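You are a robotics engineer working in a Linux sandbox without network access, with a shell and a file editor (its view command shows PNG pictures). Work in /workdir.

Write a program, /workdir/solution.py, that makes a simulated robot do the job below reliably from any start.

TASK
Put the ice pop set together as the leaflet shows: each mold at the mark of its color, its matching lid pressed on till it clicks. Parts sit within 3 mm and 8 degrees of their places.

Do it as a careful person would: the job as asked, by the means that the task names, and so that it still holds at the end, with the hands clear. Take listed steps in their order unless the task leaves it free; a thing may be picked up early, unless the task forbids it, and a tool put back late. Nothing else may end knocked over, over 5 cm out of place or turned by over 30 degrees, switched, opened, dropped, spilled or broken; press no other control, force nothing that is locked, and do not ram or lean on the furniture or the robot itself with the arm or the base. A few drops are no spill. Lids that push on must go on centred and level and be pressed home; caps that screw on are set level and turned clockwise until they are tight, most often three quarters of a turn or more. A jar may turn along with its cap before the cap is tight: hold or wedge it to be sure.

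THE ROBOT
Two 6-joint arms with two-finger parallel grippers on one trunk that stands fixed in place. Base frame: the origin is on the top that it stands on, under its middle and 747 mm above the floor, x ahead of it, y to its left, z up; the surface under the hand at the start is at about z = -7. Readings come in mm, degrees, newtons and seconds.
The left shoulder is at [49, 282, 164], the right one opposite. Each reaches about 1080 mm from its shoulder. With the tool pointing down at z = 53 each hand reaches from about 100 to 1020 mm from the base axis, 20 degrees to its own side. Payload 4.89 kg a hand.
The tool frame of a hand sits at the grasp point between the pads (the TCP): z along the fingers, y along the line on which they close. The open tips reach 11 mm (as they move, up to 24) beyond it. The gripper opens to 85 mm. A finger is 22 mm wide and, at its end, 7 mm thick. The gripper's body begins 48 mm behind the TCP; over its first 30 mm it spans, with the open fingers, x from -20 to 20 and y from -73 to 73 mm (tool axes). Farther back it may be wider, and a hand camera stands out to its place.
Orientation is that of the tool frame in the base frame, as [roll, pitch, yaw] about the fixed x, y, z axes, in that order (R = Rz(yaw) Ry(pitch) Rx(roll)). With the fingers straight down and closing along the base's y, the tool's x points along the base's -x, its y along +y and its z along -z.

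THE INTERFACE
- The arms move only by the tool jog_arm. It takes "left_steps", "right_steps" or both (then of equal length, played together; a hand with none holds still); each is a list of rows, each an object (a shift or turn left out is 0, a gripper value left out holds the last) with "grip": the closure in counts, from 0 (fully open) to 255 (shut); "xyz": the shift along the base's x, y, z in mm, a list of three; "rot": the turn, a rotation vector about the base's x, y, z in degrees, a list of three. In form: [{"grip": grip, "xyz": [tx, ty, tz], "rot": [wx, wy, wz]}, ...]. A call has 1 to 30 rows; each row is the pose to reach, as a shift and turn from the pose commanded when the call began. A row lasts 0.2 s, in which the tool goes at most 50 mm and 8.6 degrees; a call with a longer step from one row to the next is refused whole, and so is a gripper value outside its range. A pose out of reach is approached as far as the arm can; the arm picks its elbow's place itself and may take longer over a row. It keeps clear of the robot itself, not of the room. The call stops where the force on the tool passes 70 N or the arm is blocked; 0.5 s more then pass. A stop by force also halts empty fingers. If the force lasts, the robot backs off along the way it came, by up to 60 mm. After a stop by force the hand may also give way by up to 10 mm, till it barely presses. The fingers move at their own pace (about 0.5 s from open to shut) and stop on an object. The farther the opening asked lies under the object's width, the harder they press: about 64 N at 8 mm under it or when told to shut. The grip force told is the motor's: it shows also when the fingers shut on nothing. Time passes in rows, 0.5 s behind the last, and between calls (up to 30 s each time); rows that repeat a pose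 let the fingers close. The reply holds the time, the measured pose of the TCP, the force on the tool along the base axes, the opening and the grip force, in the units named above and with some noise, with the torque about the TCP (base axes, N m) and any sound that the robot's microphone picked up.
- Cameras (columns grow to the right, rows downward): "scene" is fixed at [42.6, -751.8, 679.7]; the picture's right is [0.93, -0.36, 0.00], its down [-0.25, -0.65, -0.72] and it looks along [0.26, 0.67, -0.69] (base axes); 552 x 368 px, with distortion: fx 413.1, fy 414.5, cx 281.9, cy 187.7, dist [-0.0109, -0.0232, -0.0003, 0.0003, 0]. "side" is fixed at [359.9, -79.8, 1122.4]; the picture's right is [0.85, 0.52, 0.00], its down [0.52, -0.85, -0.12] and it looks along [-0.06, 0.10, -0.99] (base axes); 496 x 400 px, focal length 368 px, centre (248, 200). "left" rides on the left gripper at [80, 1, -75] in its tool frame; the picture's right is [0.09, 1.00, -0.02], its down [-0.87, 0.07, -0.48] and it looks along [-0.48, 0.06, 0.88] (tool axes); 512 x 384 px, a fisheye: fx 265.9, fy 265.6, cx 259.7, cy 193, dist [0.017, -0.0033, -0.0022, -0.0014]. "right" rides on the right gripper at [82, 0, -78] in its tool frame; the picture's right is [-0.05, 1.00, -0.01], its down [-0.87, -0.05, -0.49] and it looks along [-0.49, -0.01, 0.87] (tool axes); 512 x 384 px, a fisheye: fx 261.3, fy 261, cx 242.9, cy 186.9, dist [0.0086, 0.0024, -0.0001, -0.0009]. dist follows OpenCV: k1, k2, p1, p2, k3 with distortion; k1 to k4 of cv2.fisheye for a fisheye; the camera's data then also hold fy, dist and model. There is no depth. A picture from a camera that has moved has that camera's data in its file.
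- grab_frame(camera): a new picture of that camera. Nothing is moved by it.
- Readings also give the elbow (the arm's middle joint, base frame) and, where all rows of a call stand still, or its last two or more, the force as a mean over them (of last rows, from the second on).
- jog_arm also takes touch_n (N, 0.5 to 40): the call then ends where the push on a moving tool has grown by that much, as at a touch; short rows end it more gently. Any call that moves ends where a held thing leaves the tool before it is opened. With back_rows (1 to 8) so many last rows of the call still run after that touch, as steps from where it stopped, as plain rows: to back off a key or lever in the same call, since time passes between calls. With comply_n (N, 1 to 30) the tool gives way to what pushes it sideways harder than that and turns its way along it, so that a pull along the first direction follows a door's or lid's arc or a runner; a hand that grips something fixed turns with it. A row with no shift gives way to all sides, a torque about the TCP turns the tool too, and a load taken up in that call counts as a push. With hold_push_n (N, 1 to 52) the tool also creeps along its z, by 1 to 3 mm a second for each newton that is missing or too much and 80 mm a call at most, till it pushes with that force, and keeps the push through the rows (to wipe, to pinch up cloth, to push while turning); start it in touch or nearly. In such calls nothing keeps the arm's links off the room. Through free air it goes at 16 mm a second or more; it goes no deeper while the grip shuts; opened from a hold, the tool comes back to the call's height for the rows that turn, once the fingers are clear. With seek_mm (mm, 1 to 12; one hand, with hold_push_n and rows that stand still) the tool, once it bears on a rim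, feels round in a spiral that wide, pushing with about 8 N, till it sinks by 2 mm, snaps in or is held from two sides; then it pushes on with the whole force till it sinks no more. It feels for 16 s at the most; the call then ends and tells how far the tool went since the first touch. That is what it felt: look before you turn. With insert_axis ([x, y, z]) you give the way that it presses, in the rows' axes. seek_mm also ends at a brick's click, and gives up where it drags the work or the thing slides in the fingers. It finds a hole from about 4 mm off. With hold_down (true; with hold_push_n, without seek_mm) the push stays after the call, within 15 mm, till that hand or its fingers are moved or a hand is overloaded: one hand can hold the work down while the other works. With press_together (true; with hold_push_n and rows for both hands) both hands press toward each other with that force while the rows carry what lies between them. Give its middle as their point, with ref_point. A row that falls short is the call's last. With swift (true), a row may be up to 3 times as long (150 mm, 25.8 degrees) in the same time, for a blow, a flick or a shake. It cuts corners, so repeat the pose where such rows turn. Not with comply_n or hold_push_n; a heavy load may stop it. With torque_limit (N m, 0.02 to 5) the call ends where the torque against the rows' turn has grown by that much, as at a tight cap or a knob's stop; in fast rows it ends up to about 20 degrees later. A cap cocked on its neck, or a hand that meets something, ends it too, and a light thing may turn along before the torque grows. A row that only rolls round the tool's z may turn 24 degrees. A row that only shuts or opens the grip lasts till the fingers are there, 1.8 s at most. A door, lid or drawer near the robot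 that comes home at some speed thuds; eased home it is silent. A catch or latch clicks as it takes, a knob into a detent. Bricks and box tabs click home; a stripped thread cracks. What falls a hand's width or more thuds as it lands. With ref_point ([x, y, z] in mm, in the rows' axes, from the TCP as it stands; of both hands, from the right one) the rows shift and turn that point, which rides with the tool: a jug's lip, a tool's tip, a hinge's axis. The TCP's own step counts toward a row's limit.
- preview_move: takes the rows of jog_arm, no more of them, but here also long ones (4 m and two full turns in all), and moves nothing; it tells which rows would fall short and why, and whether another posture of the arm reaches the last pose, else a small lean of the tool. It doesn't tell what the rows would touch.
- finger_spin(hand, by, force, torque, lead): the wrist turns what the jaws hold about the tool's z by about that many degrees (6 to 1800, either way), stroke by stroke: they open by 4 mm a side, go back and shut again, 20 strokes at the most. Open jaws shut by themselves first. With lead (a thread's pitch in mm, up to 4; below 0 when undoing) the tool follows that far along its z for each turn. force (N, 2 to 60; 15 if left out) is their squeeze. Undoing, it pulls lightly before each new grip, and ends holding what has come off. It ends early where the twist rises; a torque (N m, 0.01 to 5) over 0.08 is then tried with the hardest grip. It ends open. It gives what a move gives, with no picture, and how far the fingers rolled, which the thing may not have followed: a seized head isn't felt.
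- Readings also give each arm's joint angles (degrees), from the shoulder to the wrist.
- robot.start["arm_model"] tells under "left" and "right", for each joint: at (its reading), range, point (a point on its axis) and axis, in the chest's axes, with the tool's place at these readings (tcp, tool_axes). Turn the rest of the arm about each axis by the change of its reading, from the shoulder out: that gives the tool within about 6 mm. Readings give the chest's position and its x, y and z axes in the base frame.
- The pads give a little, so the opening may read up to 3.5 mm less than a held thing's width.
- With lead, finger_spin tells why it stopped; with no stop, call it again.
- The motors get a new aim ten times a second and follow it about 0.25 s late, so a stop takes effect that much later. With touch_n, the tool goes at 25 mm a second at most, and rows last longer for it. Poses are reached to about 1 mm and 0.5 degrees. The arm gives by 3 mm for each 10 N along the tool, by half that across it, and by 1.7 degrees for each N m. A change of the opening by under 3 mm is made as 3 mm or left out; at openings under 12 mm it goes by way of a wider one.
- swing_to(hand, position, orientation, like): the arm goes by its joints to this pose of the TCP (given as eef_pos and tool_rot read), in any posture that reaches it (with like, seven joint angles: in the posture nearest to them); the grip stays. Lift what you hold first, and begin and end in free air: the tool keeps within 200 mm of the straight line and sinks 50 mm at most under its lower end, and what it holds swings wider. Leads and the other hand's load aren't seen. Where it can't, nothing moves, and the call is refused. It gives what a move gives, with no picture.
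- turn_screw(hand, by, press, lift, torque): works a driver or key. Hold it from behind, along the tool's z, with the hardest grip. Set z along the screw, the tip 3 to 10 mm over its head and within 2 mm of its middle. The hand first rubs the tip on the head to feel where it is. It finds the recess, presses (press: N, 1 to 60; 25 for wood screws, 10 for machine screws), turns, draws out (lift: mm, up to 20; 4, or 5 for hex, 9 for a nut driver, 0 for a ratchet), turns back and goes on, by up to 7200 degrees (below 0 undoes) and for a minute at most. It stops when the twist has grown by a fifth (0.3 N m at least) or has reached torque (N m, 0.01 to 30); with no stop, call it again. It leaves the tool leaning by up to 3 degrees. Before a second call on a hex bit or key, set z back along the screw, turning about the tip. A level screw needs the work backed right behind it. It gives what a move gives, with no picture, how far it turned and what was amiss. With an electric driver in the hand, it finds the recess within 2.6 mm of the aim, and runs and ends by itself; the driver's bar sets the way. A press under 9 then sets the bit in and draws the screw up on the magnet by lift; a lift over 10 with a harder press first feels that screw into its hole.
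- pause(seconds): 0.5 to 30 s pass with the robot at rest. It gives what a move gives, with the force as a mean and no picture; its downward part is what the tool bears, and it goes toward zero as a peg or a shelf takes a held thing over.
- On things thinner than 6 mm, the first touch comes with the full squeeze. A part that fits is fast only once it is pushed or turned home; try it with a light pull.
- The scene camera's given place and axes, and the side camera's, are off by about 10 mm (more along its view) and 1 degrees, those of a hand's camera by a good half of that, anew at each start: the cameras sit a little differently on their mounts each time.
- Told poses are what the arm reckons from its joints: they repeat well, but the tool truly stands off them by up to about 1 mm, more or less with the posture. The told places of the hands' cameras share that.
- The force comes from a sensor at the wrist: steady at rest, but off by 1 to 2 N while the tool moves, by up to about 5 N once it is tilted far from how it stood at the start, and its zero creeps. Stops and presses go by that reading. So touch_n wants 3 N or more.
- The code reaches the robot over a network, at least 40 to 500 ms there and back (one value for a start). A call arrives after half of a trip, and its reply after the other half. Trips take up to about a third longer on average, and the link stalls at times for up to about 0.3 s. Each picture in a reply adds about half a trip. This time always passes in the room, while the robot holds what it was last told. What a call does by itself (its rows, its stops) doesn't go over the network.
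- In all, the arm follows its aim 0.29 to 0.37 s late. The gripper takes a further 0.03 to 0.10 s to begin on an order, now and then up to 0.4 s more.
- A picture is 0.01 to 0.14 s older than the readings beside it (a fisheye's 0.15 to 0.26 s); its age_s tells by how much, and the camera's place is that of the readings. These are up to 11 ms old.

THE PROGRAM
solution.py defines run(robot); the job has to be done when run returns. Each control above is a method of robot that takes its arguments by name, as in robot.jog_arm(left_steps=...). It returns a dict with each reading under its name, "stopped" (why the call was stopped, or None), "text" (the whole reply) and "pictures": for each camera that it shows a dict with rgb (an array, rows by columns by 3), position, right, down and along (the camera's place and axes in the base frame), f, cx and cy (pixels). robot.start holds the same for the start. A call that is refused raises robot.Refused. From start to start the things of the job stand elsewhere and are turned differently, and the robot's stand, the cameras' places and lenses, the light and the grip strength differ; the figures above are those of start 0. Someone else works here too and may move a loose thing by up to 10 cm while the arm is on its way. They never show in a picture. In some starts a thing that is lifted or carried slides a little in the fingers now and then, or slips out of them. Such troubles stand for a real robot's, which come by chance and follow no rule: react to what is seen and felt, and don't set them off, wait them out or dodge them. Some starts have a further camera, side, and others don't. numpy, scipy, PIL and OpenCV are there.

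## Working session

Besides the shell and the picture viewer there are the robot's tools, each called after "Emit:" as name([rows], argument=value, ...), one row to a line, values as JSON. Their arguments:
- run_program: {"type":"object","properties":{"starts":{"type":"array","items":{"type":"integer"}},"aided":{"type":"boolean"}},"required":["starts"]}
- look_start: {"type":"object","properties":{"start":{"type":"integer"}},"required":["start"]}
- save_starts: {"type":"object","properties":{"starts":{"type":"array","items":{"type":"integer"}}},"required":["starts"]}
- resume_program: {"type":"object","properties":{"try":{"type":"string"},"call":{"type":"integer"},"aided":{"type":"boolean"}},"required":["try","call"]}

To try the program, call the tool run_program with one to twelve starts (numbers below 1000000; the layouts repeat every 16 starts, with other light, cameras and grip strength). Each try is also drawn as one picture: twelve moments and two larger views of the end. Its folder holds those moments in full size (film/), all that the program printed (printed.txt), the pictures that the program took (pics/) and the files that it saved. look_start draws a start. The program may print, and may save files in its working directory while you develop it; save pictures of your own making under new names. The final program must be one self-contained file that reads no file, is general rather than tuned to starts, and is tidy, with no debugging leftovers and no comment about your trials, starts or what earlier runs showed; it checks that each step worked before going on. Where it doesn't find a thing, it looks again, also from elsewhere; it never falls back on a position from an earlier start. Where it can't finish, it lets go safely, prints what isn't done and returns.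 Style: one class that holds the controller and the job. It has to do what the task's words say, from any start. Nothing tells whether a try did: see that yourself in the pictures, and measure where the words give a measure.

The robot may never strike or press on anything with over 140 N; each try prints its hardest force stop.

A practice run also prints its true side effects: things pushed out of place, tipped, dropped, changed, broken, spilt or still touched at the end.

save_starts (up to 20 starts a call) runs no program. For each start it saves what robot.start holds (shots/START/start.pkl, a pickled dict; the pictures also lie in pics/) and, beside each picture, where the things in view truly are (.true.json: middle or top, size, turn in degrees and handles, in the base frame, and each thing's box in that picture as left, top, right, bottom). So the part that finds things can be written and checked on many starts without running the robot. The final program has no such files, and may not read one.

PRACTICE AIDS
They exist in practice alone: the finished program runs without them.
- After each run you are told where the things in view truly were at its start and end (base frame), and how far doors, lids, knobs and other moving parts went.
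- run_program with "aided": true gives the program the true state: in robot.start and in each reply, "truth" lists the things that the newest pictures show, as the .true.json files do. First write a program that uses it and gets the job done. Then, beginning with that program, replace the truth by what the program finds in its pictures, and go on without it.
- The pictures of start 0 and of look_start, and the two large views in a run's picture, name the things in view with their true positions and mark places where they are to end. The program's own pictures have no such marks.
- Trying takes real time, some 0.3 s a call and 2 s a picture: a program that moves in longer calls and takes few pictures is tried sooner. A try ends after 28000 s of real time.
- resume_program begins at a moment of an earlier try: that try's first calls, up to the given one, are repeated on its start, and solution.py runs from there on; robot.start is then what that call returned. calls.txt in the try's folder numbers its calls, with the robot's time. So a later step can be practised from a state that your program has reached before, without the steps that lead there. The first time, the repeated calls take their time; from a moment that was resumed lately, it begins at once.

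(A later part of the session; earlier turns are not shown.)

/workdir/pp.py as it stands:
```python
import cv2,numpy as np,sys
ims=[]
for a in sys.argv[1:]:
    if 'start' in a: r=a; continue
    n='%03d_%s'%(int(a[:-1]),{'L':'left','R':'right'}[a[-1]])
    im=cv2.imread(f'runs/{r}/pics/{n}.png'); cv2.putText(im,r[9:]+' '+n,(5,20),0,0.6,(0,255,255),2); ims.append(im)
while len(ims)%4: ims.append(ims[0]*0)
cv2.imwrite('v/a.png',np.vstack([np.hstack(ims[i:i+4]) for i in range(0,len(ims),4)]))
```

View /workdir/v/a.png

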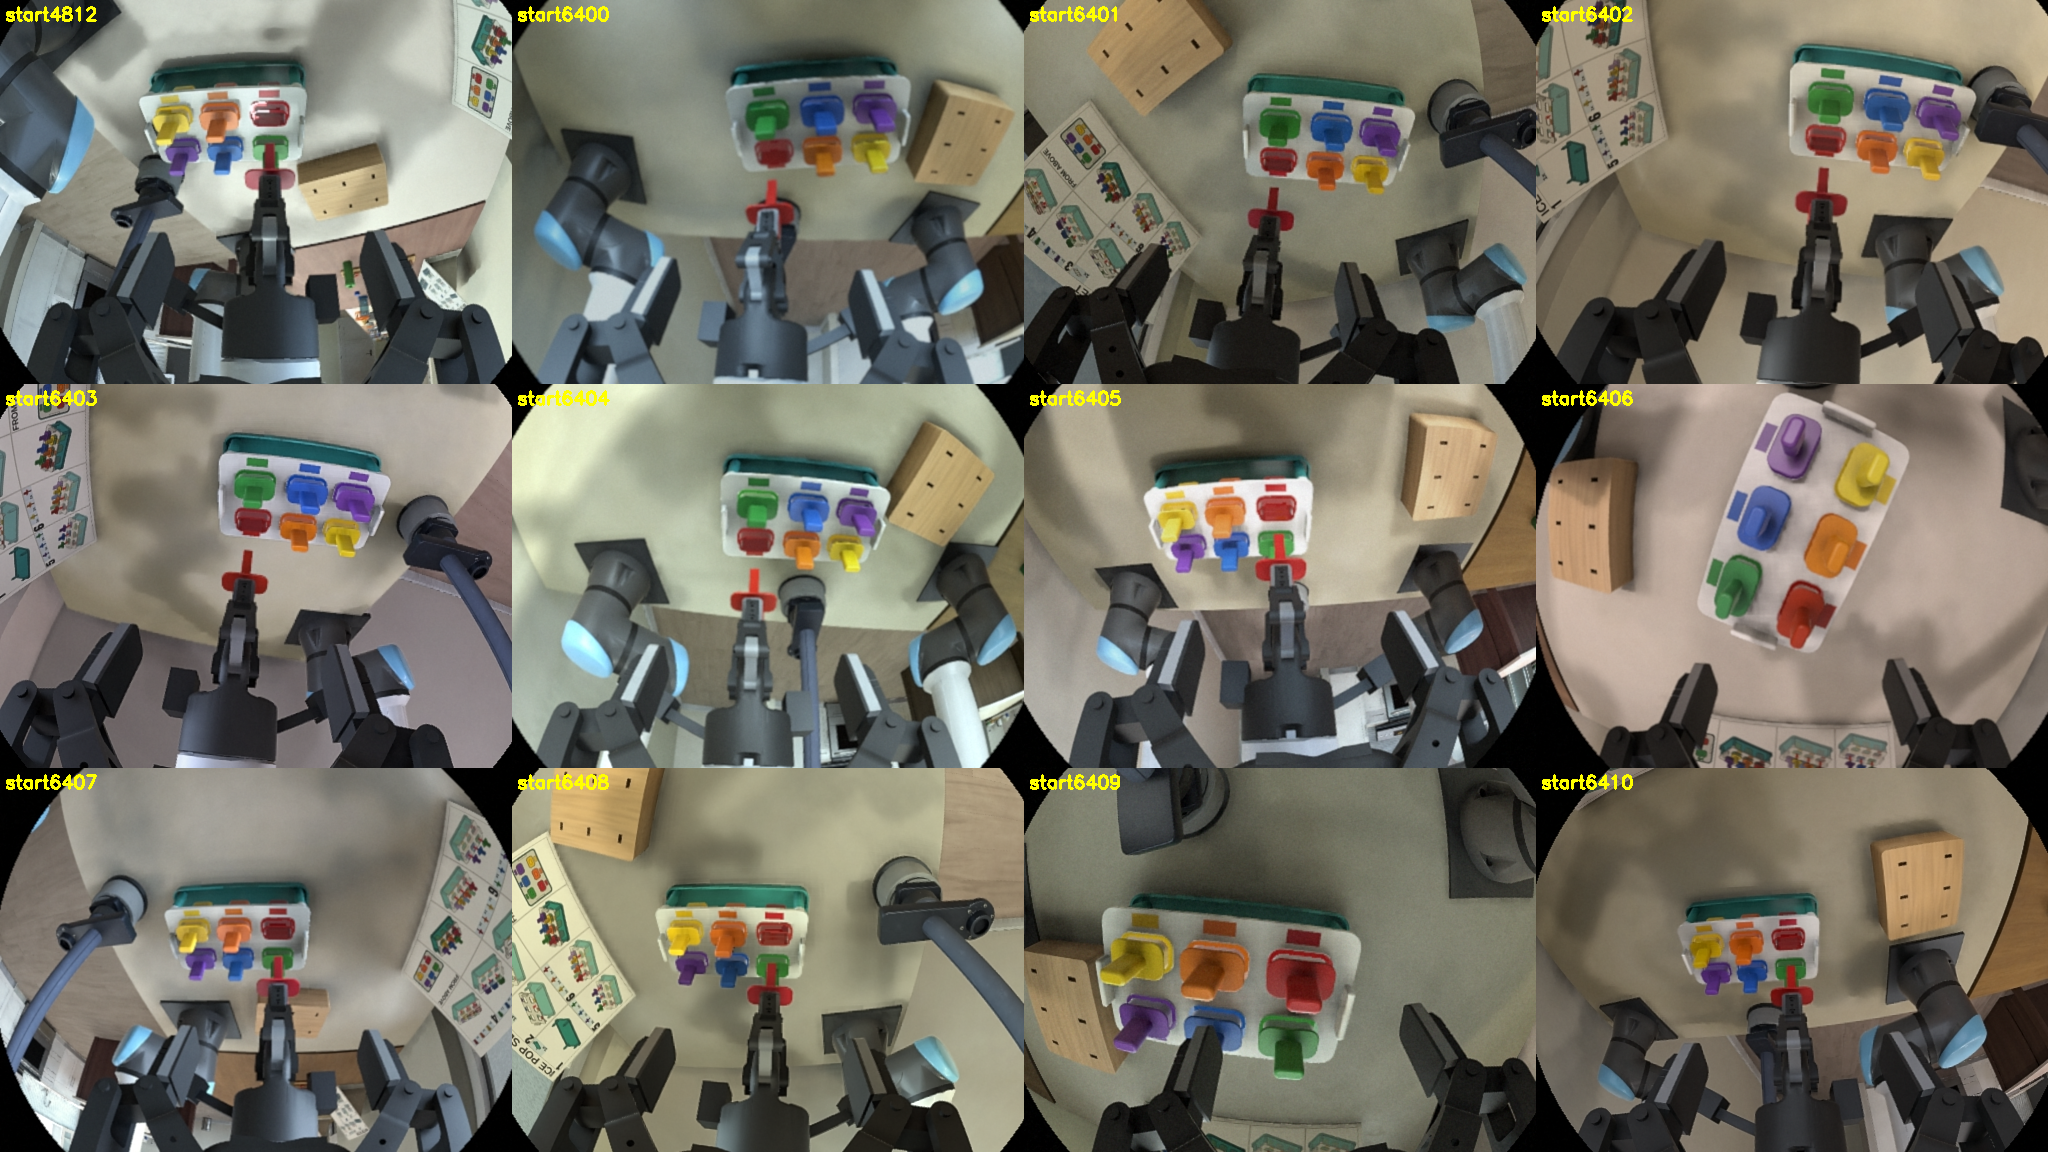

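Emit:
run_program(starts=[6411,6412,6413,6414,6415,6418,6420,6422,6426,6427,6428,6429])

```text
start 6411: the program ran to its end; ended at 1529 s after 846 calls; force stops 0; side effects: none; picture: runs/037_start6411/film.png
truly, at the start (base frame, mm): ice pop stand middle [204.0, -20.0, 32.0], turned -134.0 degrees; mold frame middle [458.0, -41.0, 17.0], turned -90.0 degrees; ice pop mold middle [201.0, 195.0, 12.0], turned -136.0 degrees; ice pop mold middle [417.0, 299.0, 12.0], turned -57.0 degrees; ice pop mold middle [326.0, 463.0, 12.0], turned -126.0 degrees; ice pop mold middle [448.0, 453.0, 12.0], turned -94.0 degrees; ice pop mold middle [333.0, 183.0, 12.0], turned -67.0 degrees; ice pop mold middle [287.0, 331.0, 12.0], turned -122.0 degrees; stick lid middle [332.0, -426.0, 16.0], turned -66.0 degrees; stick lid middle [339.0, -232.0, 53.0], turned -101.0 degrees; stick lid middle [162.0, -209.0, 16.0], turned 169.0 degrees; stick lid middle [231.0, -405.0, 16.0], turned 179.0 degrees; stick lid middle [504.0, -297.0, 16.0], turned 141.0 degrees; stick lid middle [399.0, -243.0, 53.0], turned 78.0 degrees; ice pop set leaflet middle [688.0, -10.0, 122.0], turned -99.0 degrees; drying block middle [331.0, -274.0, 26.0], turned -101.0 degrees
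truly, at the end (base frame, mm): ice pop stand middle [204.0, -19.0, 32.0], turned -134.0 degrees; mold frame middle [204.0, -19.0, 75.0], turned -134.0 degrees; ice pop mold middle [230.0, 52.0, 50.0], turned 46.0 degrees; ice pop mold middle [182.0, 3.0, 50.0], turned 45.0 degrees; ice pop mold middle [134.0, -45.0, 50.0], turned 46.0 degrees; ice pop mold middle [274.0, 8.0, 50.0], turned 46.0 degrees; ice pop mold middle [226.0, -40.0, 50.0], turned 46.0 degrees; ice pop mold middle [179.0, -90.0, 50.0], turned 46.0 degrees; stick lid middle [230.0, 52.0, 86.0], turned -135.0 degrees; stick lid middle [182.0, 3.0, 86.0], turned -135.0 degrees; stick lid middle [134.0, -46.0, 86.0], turned -134.0 degrees; stick lid middle [274.0, 8.0, 86.0], turned -134.0 degrees; stick lid middle [226.0, -40.0, 86.0], turned -134.0 degrees; stick lid middle [179.0, -90.0, 86.0], turned 46.0 degrees
The set is put together.

start 6412: the program ran to its end; ended at 1657 s after 872 calls; force stops 0; side effects: none; picture: runs/037_start6412/film.png
truly, at the start (base frame, mm): ice pop stand middle [231.0, 102.0, 27.0], turned -20.0 degrees; mold frame middle [469.0, 139.0, 11.0], turned -107.0 degrees; ice pop mold middle [426.0, 351.0, 6.0], turned -103.0 degrees; ice pop mold middle [287.0, 276.0, 6.0], turned -71.0 degrees; ice pop mold middle [274.0, 425.0, 6.0], turned 62.0 degrees; ice pop mold middle [397.0, 429.0, 6.0], turned 85.0 degrees; ice pop mold middle [533.0, 433.0, 6.0], turned 84.0 degrees; ice pop mold middle [280.0, 534.0, 6.0], turned 82.0 degrees; stick lid middle [380.0, -210.0, 48.0], turned 92.0 degrees; stick lid middle [465.0, -67.0, 10.0], turned 45.0 degrees; stick lid middle [163.0, -106.0, 10.0], turned -178.0 degrees; stick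 lid middle [195.0, -239.0, 10.0], turned 159.0 degrees; stick lid middle [609.0, -153.0, 10.0], turned -175.0 degrees; stick lid middle [413.0, -38.0, 10.0], turned -44.0 degrees; ice pop set leaflet middle [720.0, 173.0, 118.0], turned -90.0 degrees; drying block middle [379.0, -167.0, 20.0], turned -88.0 degrees
truly, at the end (base frame, mm): ice pop stand middle [227.0, 94.0, 27.0], turned -23.0 degrees; mold frame middle [227.0, 95.0, 70.0], turned -23.0 degrees; ice pop mold middle [150.0, 92.0, 45.0], turned -23.0 degrees; ice pop mold middle [216.0, 66.0, 45.0], turned -22.0 degrees; ice pop mold middle [278.0, 39.0, 45.0], turned -23.0 degrees; ice pop mold middle [176.0, 150.0, 45.0], turned 157.0 degrees; ice pop mold middle [240.0, 124.0, 45.0], turned -23.0 degrees; ice pop mold middle [302.0, 97.0, 45.0], turned -23.0 degrees; stick lid middle [150.0, 92.0, 81.0], turned 157.0 degrees; stick lid middle [216.0, 66.0, 81.0], turned 158.0 degrees; stick lid middle [278.0, 39.0, 81.0], turned -22.0 degrees; stick lid middle [176.0, 150.0, 81.0], turned -23.0 degrees; stick lid middle [240.0, 124.0, 81.0], turned -22.0 degrees; stick lid middle [302.0, 97.0, 81.0], turned -23.0 degrees
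The set is put together.

start 6413: the program ran to its end; ended at 1877 s after 872 calls; force stops 0; side effects: none; picture: runs/037_start6413/film.png
truly, at the start (base frame, mm): ice pop stand middle [233.0, -58.0, 33.0], turned -121.0 degrees; mold frame middle [478.0, -61.0, 17.0], turned -99.0 degrees; ice pop mold middle [302.0, 186.0, 12.0], turned 87.0 degrees; ice pop mold middle [489.0, 148.0, 12.0], turned -62.0 degrees; ice pop mold middle [203.0, 312.0, 12.0], turned -98.0 degrees; ice pop mold middle [487.0, 384.0, 12.0], turned -104.0 degrees; ice pop mold middle [523.0, 260.0, 12.0], turned 94.0 degrees; ice pop mold middle [334.0, 262.0, 12.0], turned -84.0 degrees; stick lid middle [369.0, -663.0, 16.0], turned 123.0 degrees; stick lid middle [418.0, -276.0, 16.0], turned 67.0 degrees; stick lid middle [303.0, -314.0, 56.0], turned 89.0 degrees; stick lid middle [233.0, -447.0, 56.0], turned -48.0 degrees; stick lid middle [552.0, -326.0, 16.0], turned 156.0 degrees; stick lid middle [239.0, -313.0, 56.0], turned 89.0 degrees; ice pop set leaflet middle [700.0, -54.0, 129.0], turned -94.0 degrees; drying block middle [302.0, -359.0, 26.0], turned -91.0 degrees
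truly, at the end (base frame, mm): ice pop stand middle [236.0, -58.0, 33.0], turned -121.0 degrees; mold frame middle [237.0, -58.0, 79.0], turned -121.0 degrees; ice pop mold middle [246.0, 22.0, 53.0], turned 59.0 degrees; ice pop mold middle [209.0, -41.0, 53.0], turned 59.0 degrees; ice pop mold middle [172.0, -103.0, 53.0], turned 59.0 degrees; ice pop mold middle [302.0, -13.0, 53.0], turned 59.0 degrees; ice pop mold middle [266.0, -75.0, 53.0], turned 59.0 degrees; ice pop mold middle [227.0, -136.0, 53.0], turned 59.0 degrees; stick lid middle [246.0, 22.0, 91.0], turned -121.0 degrees; stick lid middle [209.0, -41.0, 91.0], turned 59.0 degrees; stick lid middle [172.0, -103.0, 91.0], turned 59.0 degrees; stick lid middle [302.0, -13.0, 91.0], turned -121.0 degrees; stick lid middle [266.0, -75.0, 91.0], turned -121.0 degrees; stick lid middle [227.0, -136.0, 91.0], turned -121.0 degrees; drying block middle [302.0, -359.0, 26.0], turned -91.0 degrees
The set is put together.

start 6414: the program ran to its end; ended at 1548 s after 865 calls; force stops 0; side effects: none; picture: runs/037_start6414/film.png
truly, at the start (base frame, mm): ice pop stand middle [194.0, -8.0, 34.0], turned 53.0 degrees; mold frame middle [468.0, -64.0, 18.0], turned -89.0 degrees; ice pop mold middle [450.0, 253.0, 13.0], turned -72.0 degrees; ice pop mold middle [244.0, 375.0, 13.0], turned -86.0 degrees; ice pop mold middle [448.0, 121.0, 13.0], turned 94.0 degrees; ice pop mold middle [585.0, 326.0, 13.0], turned -73.0 degrees; ice pop mold middle [329.0, 196.0, 13.0], turned 67.0 degrees; ice pop mold middle [210.0, 266.0, 13.0], turned -107.0 degrees; stick lid middle [335.0, -544.0, 17.0], turned 22.0 degrees; stick lid middle [561.0, -392.0, 17.0], turned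 -168.0 degrees; stick lid middle [328.0, -273.0, 55.0], turned 82.0 degrees; stick lid middle [244.0, -390.0, 55.0], turned -148.0 degrees; stick lid middle [444.0, -483.0, 17.0], turned -28.0 degrees; stick lid middle [267.0, -264.0, 55.0], turned 82.0 degrees; ice pop set leaflet middle [701.0, -98.0, 141.0], turned -95.0 degrees
truly, at the end (base frame, mm): ice pop stand middle [195.0, -8.0, 34.0], turned 54.0 degrees; mold frame middle [195.0, -7.0, 77.0], turned 54.0 degrees; ice pop mold middle [180.0, -82.0, 52.0], turned 54.0 degrees; ice pop mold middle [220.0, -26.0, 52.0], turned 54.0 degrees; ice pop mold middle [261.0, 30.0, 52.0], turned 54.0 degrees; ice pop mold middle [129.0, -44.0, 52.0], turned 54.0 degrees; ice pop mold middle [169.0, 12.0, 52.0], turned 54.0 degrees; ice pop mold middle [210.0, 67.0, 52.0], turned 54.0 degrees; stick lid middle [180.0, -82.0, 89.0], turned -126.0 degrees; stick lid middle [220.0, -26.0, 89.0], turned -127.0 degrees; stick lid middle [261.0, 30.0, 89.0], turned 55.0 degrees; stick lid middle [129.0, -44.0, 89.0], turned -127.0 degrees; stick lid middle [169.0, 12.0, 89.0], turned -126.0 degrees; stick lid middle [210.0, 67.0, 89.0], turned -126.0 degrees; drying block middle [322.0, -316.0, 27.0], turned -98.0 degrees
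The set is put together.

start 6415: the program ran to its end; ended at 1872 s after 906 calls; force stops 0; side effects: none; picture: runs/037_start6415/film.png
truly, at the start (base frame, mm): ice pop stand middle [254.0, 4.0, 32.0], turned 0.0 degrees; mold frame middle [488.0, 29.0, 17.0], turned -95.0 degrees; ice pop mold middle [403.0, 356.0, 13.0], turned -65.0 degrees; ice pop mold middle [212.0, 234.0, 13.0], turned -60.0 degrees; ice pop mold middle [309.0, 423.0, 13.0], turned -117.0 degrees; ice pop mold middle [500.0, 452.0, 13.0], turned -66.0 degrees; ice pop mold middle [490.0, 239.0, 13.0], turned -62.0 degrees; ice pop mold middle [262.0, 330.0, 13.0], turned -85.0 degrees; stick lid middle [377.0, -430.0, 16.0], turned -103.0 degrees; stick lid middle [425.0, -158.0, 16.0], turned -80.0 degrees; stick lid middle [186.0, -218.0, 16.0], turned -67.0 degrees; stick lid middle [283.0, -368.0, 16.0], turned 18.0 degrees; stick lid middle [548.0, -320.0, 16.0], turned 120.0 degrees; stick lid middle [388.0, -230.0, 52.0], turned 87.0 degrees; drying block middle [386.0, -271.0, 26.0], turned -93.0 degrees; ice pop set leaflet middle [718.0, 36.0, 129.0], turned -90.0 degrees
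truly, at the end (base frame, mm): ice pop stand middle [254.0, 4.0, 32.0], turned 0.0 degrees; mold frame middle [254.0, 4.0, 73.0], turned 0.0 degrees; ice pop mold middle [188.0, -26.0, 49.0], turned 0.0 degrees; ice pop mold middle [253.0, -26.0, 49.0], turned 0.0 degrees; ice pop mold middle [319.0, -26.0, 49.0], turned 0.0 degrees; ice pop mold middle [189.0, 34.0, 49.0], turned -180.0 degrees; ice pop mold middle [254.0, 34.0, 49.0], turned 0.0 degrees; ice pop mold middle [319.0, 33.0, 49.0], turned 180.0 degrees; stick lid middle [188.0, -26.0, 84.0], turned -1.0 degrees; stick lid middle [253.0, -26.0, 84.0], turned -180.0 degrees; stick lid middle [319.0, -26.0, 84.0], turned 0.0 degrees; stick lid middle [189.0, 34.0, 84.0], turned 0.0 degrees; stick lid middle [254.0, 34.0, 84.0], turned 0.0 degrees; stick lid middle [319.0, 33.0, 84.0], turned 0.0 degrees
red lid: the red lid has slid in the right hand
The set is put together.

start 6418: the program ran to its end; ended at 1938 s after 904 calls; force stops 0; side effects: none; picture: runs/037_start6418/film.png
truly, at the start (base frame, mm): ice pop stand middle [205.0, 33.0, 32.0], turned -3.0 degrees; mold frame middle [448.0, -75.0, 16.0], turned -77.0 degrees; ice pop mold middle [272.0, 322.0, 11.0], turned -133.0 degrees; ice pop mold middle [447.0, 137.0, 11.0], turned -88.0 degrees; ice pop mold middle [334.0, 425.0, 11.0], turned -90.0 degrees; ice pop mold middle [543.0, 395.0, 11.0], turned -74.0 degrees; ice pop mold middle [216.0, 236.0, 11.0], turned -115.0 degrees; ice pop mold middle [417.0, 296.0, 11.0], turned -79.0 degrees; stick lid middle [324.0, -393.0, 15.0], turned 110.0 degrees; stick lid middle [502.0, -222.0, 15.0], turned -90.0 degrees; stick lid middle [256.0, -151.0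, 15.0], turned -141.0 degrees; stick lid middle [35.0, -166.0, 15.0], turned 133.0 degrees; stick lid middle [382.0, -456.0, 15.0], turned 53.0 degrees; stick lid middle [295.0, -237.0, 54.0], turned 88.0 degrees; ice pop set leaflet middle [667.0, -95.0, 131.0], turned -97.0 degrees
truly, at the end (base frame, mm): ice pop stand middle [201.0, 32.0, 32.0], turned -4.0 degrees; mold frame middle [201.0, 32.0, 77.0], turned 176.0 degrees; ice pop mold middle [275.0, 61.0, 51.0], turned -4.0 degrees; ice pop mold middle [204.0, 64.0, 51.0], turned -3.0 degrees; ice pop mold middle [133.0, 68.0, 51.0], turned -4.0 degrees; ice pop mold middle [270.0, -4.0, 51.0], turned -4.0 degrees; ice pop mold middle [200.0, 0.0, 51.0], turned 176.0 degrees; ice pop mold middle [129.0, 5.0, 51.0], turned -4.0 degrees; stick lid middle [275.0, 61.0, 88.0], turned 177.0 degrees; stick lid middle [204.0, 64.0, 88.0], turned 177.0 degrees; stick lid middle [133.0, 68.0, 88.0], turned 176.0 degrees; stick lid middle [270.0, -4.0, 88.0], turned -3.0 degrees; stick lid middle [200.0, 0.0, 88.0], turned -4.0 degrees; stick lid middle [129.0, 5.0, 88.0], turned 177.0 degrees
green mold: the green mold isn't where it was
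The set is put together.

start 6420: the program ran to its end; ended at 1724 s after 904 calls; force stops 0; side effects: none; picture: runs/037_start6420/film.png
truly, at the start (base frame, mm): ice pop stand middle [235.0, 27.0, 31.0], turned 86.0 degrees; mold frame middle [453.0, 14.0, 15.0], turned -96.0 degrees; ice pop mold middle [528.0, 213.0, 10.0], turned -77.0 degrees; ice pop mold middle [366.0, 246.0, 10.0], turned 107.0 degrees; ice pop mold middle [339.0, 478.0, 10.0], turned -84.0 degrees; ice pop mold middle [431.0, 356.0, 10.0], turned -59.0 degrees; ice pop mold middle [257.0, 224.0, 10.0], turned 89.0 degrees; ice pop mold middle [256.0, 352.0, 10.0], turned -83.0 degrees; stick lid middle [254.0, -375.0, 14.0], turned -75.0 degrees; stick lid middle [486.0, -264.0, 14.0], turned -69.0 degrees; stick lid middle [173.0, -155.0, 14.0], turned 160.0 degrees; stick lid middle [73.0, -250.0, 14.0], turned 89.0 degrees; stick lid middle [405.0, -325.0, 14.0], turned -55.0 degrees; stick lid middle [306.0, -173.0, 52.0], turned 72.0 degrees; ice pop set leaflet middle [666.0, -6.0, 122.0], turned -100.0 degrees; drying block middle [293.0, -214.0, 24.0], turned -108.0 degrees
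truly, at the end (base frame, mm): ice pop stand middle [234.0, 24.0, 31.0], turned 84.0 degrees; mold frame middle [235.0, 24.0, 74.0], turned 84.0 degrees; ice pop mold middle [258.0, -47.0, 49.0], turned -96.0 degrees; ice pop mold middle [265.0, 21.0, 49.0], turned 84.0 degrees; ice pop mold middle [273.0, 90.0, 49.0], turned 84.0 degrees; ice pop mold middle [197.0, -40.0, 49.0], turned 85.0 degrees; ice pop mold middle [204.0, 27.0, 49.0], turned 84.0 degrees; ice pop mold middle [212.0, 95.0, 49.0], turned 84.0 degrees; stick lid middle [258.0, -47.0, 85.0], turned -96.0 degrees; stick lid middle [265.0, 21.0, 85.0], turned -97.0 degrees; stick lid middle [273.0, 90.0, 85.0], turned -97.0 degrees; stick lid middle [197.0, -40.0, 85.0], turned -95.0 degrees; stick lid middle [204.0, 27.0, 85.0], turned -95.0 degrees; stick lid middle [212.0, 95.0, 85.0], turned 84.0 degrees
red mold: the red mold has slipped from the left hand
The set is put together.

start 6422: the program ran to its end; ended at 1749 s after 870 calls; force stops 0; side effects: none; picture: runs/037_start6422/film.png
truly, at the start (base frame, mm): ice pop stand middle [231.0, 14.0, 35.0], turned 162.0 degrees; mold frame middle [462.0, 32.0, 20.0], turned -91.0 degrees; ice pop mold middle [393.0, 286.0, 15.0], turned -83.0 degrees; ice pop mold middle [218.0, 215.0, 15.0], turned -101.0 degrees; ice pop mold middle [342.0, 210.0, 15.0], turned 88.0 degrees; ice pop mold middle [293.0, 423.0, 15.0], turned -84.0 degrees; ice pop mold middle [460.0, 392.0, 15.0], turned 81.0 degrees; ice pop mold middle [214.0, 326.0, 15.0], turned -82.0 degrees; stick lid middle [232.0, -349.0, 57.0], turned 94.0 degrees; stick lid middle [454.0, -230.0, 18.0], turned 143.0 degrees; stick lid middle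 [273.0, -178.0, 18.0], turned 18.0 degrees; stick lid middle [171.0, -344.0, 57.0], turned -101.0 degrees; stick lid middle [431.0, -365.0, 18.0], turned -25.0 degrees; stick lid middle [239.0, -261.0, 57.0], turned -87.0 degrees; ice pop set leaflet middle [687.0, 3.0, 141.0], turned -90.0 degrees
truly, at the end (base frame, mm): ice pop stand middle [228.0, 14.0, 35.0], turned 161.0 degrees; mold frame middle [229.0, 14.0, 79.0], turned 161.0 degrees; ice pop mold middle [306.0, 21.0, 54.0], turned 162.0 degrees; ice pop mold middle [239.0, 43.0, 54.0], turned -19.0 degrees; ice pop mold middle [174.0, 66.0, 54.0], turned -19.0 degrees; ice pop mold middle [284.0, -39.0, 54.0], turned -19.0 degrees; ice pop mold middle [219.0, -16.0, 54.0], turned -19.0 degrees; ice pop mold middle [153.0, 7.0, 54.0], turned 161.0 degrees; stick lid middle [306.0, 21.0, 90.0], turned -19.0 degrees; stick lid middle [239.0, 43.0, 90.0], turned -19.0 degrees; stick lid middle [174.0, 66.0, 90.0], turned -19.0 degrees; stick lid middle [284.0, -39.0, 90.0], turned 161.0 degrees; stick lid middle [219.0, -16.0, 90.0], turned -19.0 degrees; stick lid middle [153.0, 7.0, 90.0], turned 161.0 degrees
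The set is put together.

start 6426: the program ran to its end; ended at 1878 s after 873 calls; force stops 0; side effects: none; picture: runs/037_start6426/film.png
truly, at the start (base frame, mm): ice pop stand middle [269.0, -60.0, 24.0], turned -102.0 degrees; mold frame middle [492.0, -84.0, 9.0], turned -100.0 degrees; ice pop mold middle [418.0, 242.0, 5.0], turned -102.0 degrees; ice pop mold middle [451.0, 350.0, 5.0], turned -101.0 degrees; ice pop mold middle [325.0, 365.0, 5.0], turned -59.0 degrees; ice pop mold middle [457.0, 161.0, 5.0], turned 91.0 degrees; ice pop mold middle [172.0, 195.0, 5.0], turned 70.0 degrees; ice pop mold middle [280.0, 204.0, 5.0], turned -85.0 degrees; stick lid middle [391.0, -508.0, 8.0], turned 44.0 degrees; stick lid middle [429.0, -278.0, 8.0], turned -5.0 degrees; stick lid middle [213.0, -228.0, 8.0], turned 71.0 degrees; stick lid middle [306.0, -326.0, 44.0], turned 83.0 degrees; stick lid middle [582.0, -338.0, 8.0], turned 136.0 degrees; stick lid middle [254.0, -413.0, 44.0], turned -73.0 degrees; ice pop set leaflet middle [689.0, -54.0, 123.0], turned -96.0 degrees
truly, at the end (base frame, mm): ice pop stand middle [267.0, -60.0, 24.0], turned -104.0 degrees; mold frame middle [268.0, -61.0, 65.0], turned 76.0 degrees; ice pop mold middle [281.0, -131.0, 42.0], turned 76.0 degrees; ice pop mold middle [298.0, -67.0, 42.0], turned 76.0 degrees; ice pop mold middle [312.0, -5.0, 42.0], turned 76.0 degrees; ice pop mold middle [223.0, -117.0, 42.0], turned 76.0 degrees; ice pop mold middle [239.0, -53.0, 42.0], turned 76.0 degrees; ice pop mold middle [255.0, 10.0, 42.0], turned 76.0 degrees; stick lid middle [281.0, -131.0, 76.0], turned -104.0 degrees; stick lid middle [298.0, -67.0, 76.0], turned -103.0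 degrees; stick lid middle [312.0, -5.0, 76.0], turned -104.0 degrees; stick lid middle [223.0, -117.0, 76.0], turned 76.0 degrees; stick lid middle [239.0, -53.0, 76.0], turned -104.0 degrees; stick lid middle [255.0, 10.0, 76.0], turned -104.0 degrees
The set is put together.

start 6427: the program ran to its end; ended at 1520 s after 851 calls; force stops 0; side effects: none; picture: runs/037_start6427/film.png
truly, at the start (base frame, mm): ice pop stand middle [204.0, -20.0, 32.0], turned -134.0 degrees; mold frame middle [458.0, -41.0, 17.0], turned -90.0 degrees; ice pop mold middle [201.0, 195.0, 12.0], turned -136.0 degrees; ice pop mold middle [417.0, 299.0, 12.0], turned -57.0 degrees; ice pop mold middle [326.0, 463.0, 12.0], turned -126.0 degrees; ice pop mold middle [448.0, 453.0, 12.0], turned -94.0 degrees; ice pop mold middle [333.0, 183.0, 12.0], turned -67.0 degrees; ice pop mold middle [287.0, 331.0, 12.0], turned -122.0 degrees; stick lid middle [328.0, -428.0, 16.0], turned -66.0 degrees; stick lid middle [339.0, -232.0, 53.0], turned -101.0 degrees; stick lid middle [163.0, -204.0, 16.0], turned 169.0 degrees; stick lid middle [241.0, -420.0, 16.0], turned 165.0 degrees; stick lid middle [507.0, -294.0, 16.0], turned 141.0 degrees; stick lid middle [399.0, -243.0, 53.0], turned 78.0 degrees; ice pop set leaflet middle [688.0, -10.0, 122.0], turned -99.0 degrees; drying block middle [331.0, -274.0, 26.0], turned -101.0 degrees
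truly, at the end (base frame, mm): ice pop stand middle [204.0, -19.0, 32.0], turned -134.0 degrees; mold frame middle [204.0, -20.0, 75.0], turned -134.0 degrees; ice pop mold middle [230.0, 51.0, 50.0], turned 46.0 degrees; ice pop mold middle [182.0, 1.0, 50.0], turned 46.0 degrees; ice pop mold middle [134.0, -47.0, 50.0], turned 46.0 degrees; ice pop mold middle [275.0, 8.0, 50.0], turned 46.0 degrees; ice pop mold middle [227.0, -41.0, 50.0], turned 46.0 degrees; ice pop mold middle [180.0, -91.0, 50.0], turned 46.0 degrees; stick lid middle [230.0, 51.0, 86.0], turned -133.0 degrees; stick lid middle [182.0, 1.0, 86.0], turned 46.0 degrees; stick lid middle [134.0, -47.0, 86.0], turned -134.0 degrees; stick lid middle [275.0, 8.0, 86.0], turned -134.0 degrees; stick lid middle [227.0, -41.0, 86.0], turned -135.0 degrees; stick lid middle [180.0, -91.0, 86.0], turned -135.0 degrees
The set is put together.

start 6428: the program ran to its end; ended at 1518 s after 836 calls; force stops 0; side effects: none; picture: runs/037_start6428/film.png
truly, at the start (base frame, mm): ice pop stand middle [231.0, 102.0, 27.0], turned -20.0 degrees; mold frame middle [469.0, 139.0, 11.0], turned -107.0 degrees; ice pop mold middle [426.0, 351.0, 6.0], turned -103.0 degrees; ice pop mold middle [287.0, 276.0, 6.0], turned -71.0 degrees; ice pop mold middle [274.0, 425.0, 6.0], turned 62.0 degrees; ice pop mold middle [397.0, 429.0, 6.0], turned 85.0 degrees; ice pop mold middle [533.0, 433.0, 6.0], turned 84.0 degrees; ice pop mold middle [280.0, 534.0, 6.0], turned 82.0 degrees; stick lid middle [380.0, -210.0, 48.0], turned 92.0 degrees; stick lid middle [459.0, -72.0, 14.0], turned 70.0 degrees; stick lid middle [163.0, -107.0, 10.0], turned -178.0 degrees; stick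 lid middle [195.0, -239.0, 10.0], turned 159.0 degrees; stick lid middle [609.0, -154.0, 10.0], turned -175.0 degrees; stick lid middle [417.0, -40.0, 10.0], turned -48.0 degrees; ice pop set leaflet middle [720.0, 173.0, 118.0], turned -90.0 degrees; drying block middle [379.0, -167.0, 20.0], turned -88.0 degrees
truly, at the end (base frame, mm): ice pop stand middle [231.0, 101.0, 27.0], turned -20.0 degrees; mold frame middle [232.0, 101.0, 70.0], turned -20.0 degrees; ice pop mold middle [157.0, 94.0, 45.0], turned -20.0 degrees; ice pop mold middle [222.0, 71.0, 45.0], turned -20.0 degrees; ice pop mold middle [286.0, 48.0, 45.0], turned -20.0 degrees; ice pop mold middle [178.0, 154.0, 45.0], turned 159.0 degrees; ice pop mold middle [243.0, 131.0, 45.0], turned -20.0 degrees; ice pop mold middle [308.0, 107.0, 45.0], turned -20.0 degrees; stick lid middle [380.0, -210.0, 48.0], turned 92.0 degrees; stick lid middle [454.0, -62.0, 20.0], turned -12.0 degrees; stick lid middle [163.0, -107.0, 10.0], turned -178.0 degrees; stick lid middle [178.0, 154.0, 81.0], turned -19.0 degrees; stick lid middle [243.0, 131.0, 81.0], turned -20.0 degrees; stick lid middle [411.0, -37.0, 10.0], turned -35.0 degrees
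purple lid: the right hand hasn't got hold of the purple lid
purple lid: the right hand hasn't got hold of the purple lid
purple lid: the right hand hasn't got hold of the purple lid
purple lid: the right hand hasn't got hold of the purple lid
purple lid: the left hand hasn't got hold of the purple lid
purple lid: the left hand hasn't got hold of the purple lid
purple lid: the right hand hasn't got hold of the purple lid
purple lid: the left hand hasn't got hold of the purple lid
purple lid: the right hand hasn't got hold of the purple lid
purple lid: the right hand hasn't got hold of the purple lid
purple lid: the left hand hasn't got hold of the purple lid
purple lid: the left hand hasn't got hold of the purple lid
Giving up: a step of the leaflet can't be finished
Not in place: purple lid, yellow lid, orange lid, red lid

start 6429: the program ran to its end; ended at 1858 s after 980 calls; force stops 0; side effects: none; picture: runs/037_start6429/film.png
truly, at the start (base frame, mm): ice pop stand middle [233.0, -58.0, 33.0], turned -121.0 degrees; mold frame middle [478.0, -61.0, 17.0], turned -99.0 degrees; ice pop mold middle [303.0, 186.0, 12.0], turned 87.0 degrees; ice pop mold middle [489.0, 147.0, 12.0], turned -62.0 degrees; ice pop mold middle [204.0, 311.0, 12.0], turned -98.0 degrees; ice pop mold middle [487.0, 384.0, 12.0], turned -104.0 degrees; ice pop mold middle [524.0, 260.0, 12.0], turned 94.0 degrees; ice pop mold middle [335.0, 262.0, 12.0], turned -84.0 degrees; stick lid middle [282.0, -582.0, 16.0], turned 10.0 degrees; stick lid middle [414.0, -274.0, 16.0], turned 71.0 degrees; stick lid middle [303.0, -314.0, 56.0], turned 89.0 degrees; stick lid middle [233.0, -447.0, 56.0], turned -49.0 degrees; stick lid middle [550.0,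 -329.0, 16.0], turned 156.0 degrees; stick lid middle [238.0, -313.0, 56.0], turned 89.0 degrees; ice pop set leaflet middle [700.0, -55.0, 129.0], turned -94.0 degrees; drying block middle [302.0, -359.0, 26.0], turned -91.0 degrees
truly, at the end (base frame, mm): ice pop stand middle [233.0, -58.0, 33.0], turned -121.0 degrees; mold frame middle [233.0, -57.0, 79.0], turned -121.0 degrees; ice pop mold middle [243.0, 22.0, 53.0], turned 59.0 degrees; ice pop mold middle [204.0, -40.0, 53.0], turned -121.0 degrees; ice pop mold middle [167.0, -102.0, 53.0], turned 59.0 degrees; ice pop mold middle [300.0, -13.0, 53.0], turned 59.0 degrees; ice pop mold middle [261.0, -74.0, 53.0], turned 59.0 degrees; ice pop mold middle [224.0, -137.0, 53.0], turned 60.0 degrees; stick lid middle [243.0, 22.0, 91.0], turned -122.0 degrees; stick lid middle [204.0, -40.0, 91.0], turned 59.0 degrees; stick lid middle [167.0, -102.0, 91.0], turned 59.0 degrees; stick lid middle [300.0, -13.0, 91.0], turned -121.0 degrees; stick lid middle [261.0, -74.0, 91.0], turned 58.0 degrees; stick lid middle [224.0, -137.0, 91.0], turned 59.0 degrees; drying block middle [303.0, -359.0, 26.0], turned -91.0 degrees
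yellow mold: the yellow mold has slipped from the left hand
orange mold: the orange mold has slipped from the right hand
purple lid: the purple lid has slipped from the right hand
blue lid: the blue lid has slid in the right hand
red lid: the red lid has slid in the right hand
The set is put together.
```

```bash
cd /workdir && ls runs/037_start6428/pics | grep png | tr '\n' ' ' | sed 's/_left.png/L/g; s/_right.png/R/g'; echo; grep -c . runs/037_start6428/calls.txt; grep grab_frame runs/037_start6428/calls.txt | awk '{printf "%s ",$1}'
```

```text
000L 000R 000_scene.png 000_side.png 006L 011L 016L 020L 025L 030L 035L 040L 045L 050L 056R 061R 066R 071R 076R 081R 086R 091R 096R 101R 105R 110R 115R 119R 125L 130L 134L 139L 144L 149L 153L 158L 171R 173L 186L 188R 194L 198L 203L 215L 217R 228L 230R 237L 239R 252L 254R 261L 265L 269L 281L 283R 294L 296R 303L 305R 317L 320R 326L 330L 335L 347L 349R 359L 361R 368L 370R 382L 384R 391L 395L 399L 411L 413R 424L 426R 432L 434R 447L 449R 455L 459L 464L 475L 477R 487L 490R 496L 498R 508L 510R 517L 521L 525L 538L 540R 550L 552R 558L 560R 571L 573R 578R 582R 588R 595R 599R 605R 613R 617R 623R 630R 635R 641R 648R 652R 658L 665R 669R 674L 681R 686R 690R 699R 701L 711R 713L 720R 722L 738R 742R 746R 759R 761L 771R 773L 779R 781L 802R 806R 812R 819R 823R 829L 836R 841R 846R 853R 857R 864R 871R 875R 880L 887R 891R 897L 
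836
5 9 13 17 21 25 29 33 37 41 46 50 54 58 62 66 70 74 78 82 86 90 94 98 103 107 111 115 119 123 127 131 142 144 156 158 163 167 171 182 184 194 196 202 204 216 218 224 228 232 243 245 255 257 263 265 277 279 285 289 293 304 306 316 318 324 326 338 340 346 350 354 365 367 377 379 385 387 399 401 407 411 415 426 428 438 440 446 448 458 460 466 470 474 486 488 498 500 506 508 518 520 525 529 534 541 545 551 558 562 568 575 579 585 592 596 601 608 612 617 624 628 632 641 643 653 655 661 663 679 683 687 699 701 711 713 719 721 741 745 751 758 762 767 774 779 784 791 795 801 808 812 817 824 828 833 
```

```bash
cd /workdir && python3 pp.py 037_start6428 578R 582R 588R 595R 599R 605R 613R 617R 623R 887R 891R 897L
```

```text
(no output)
```

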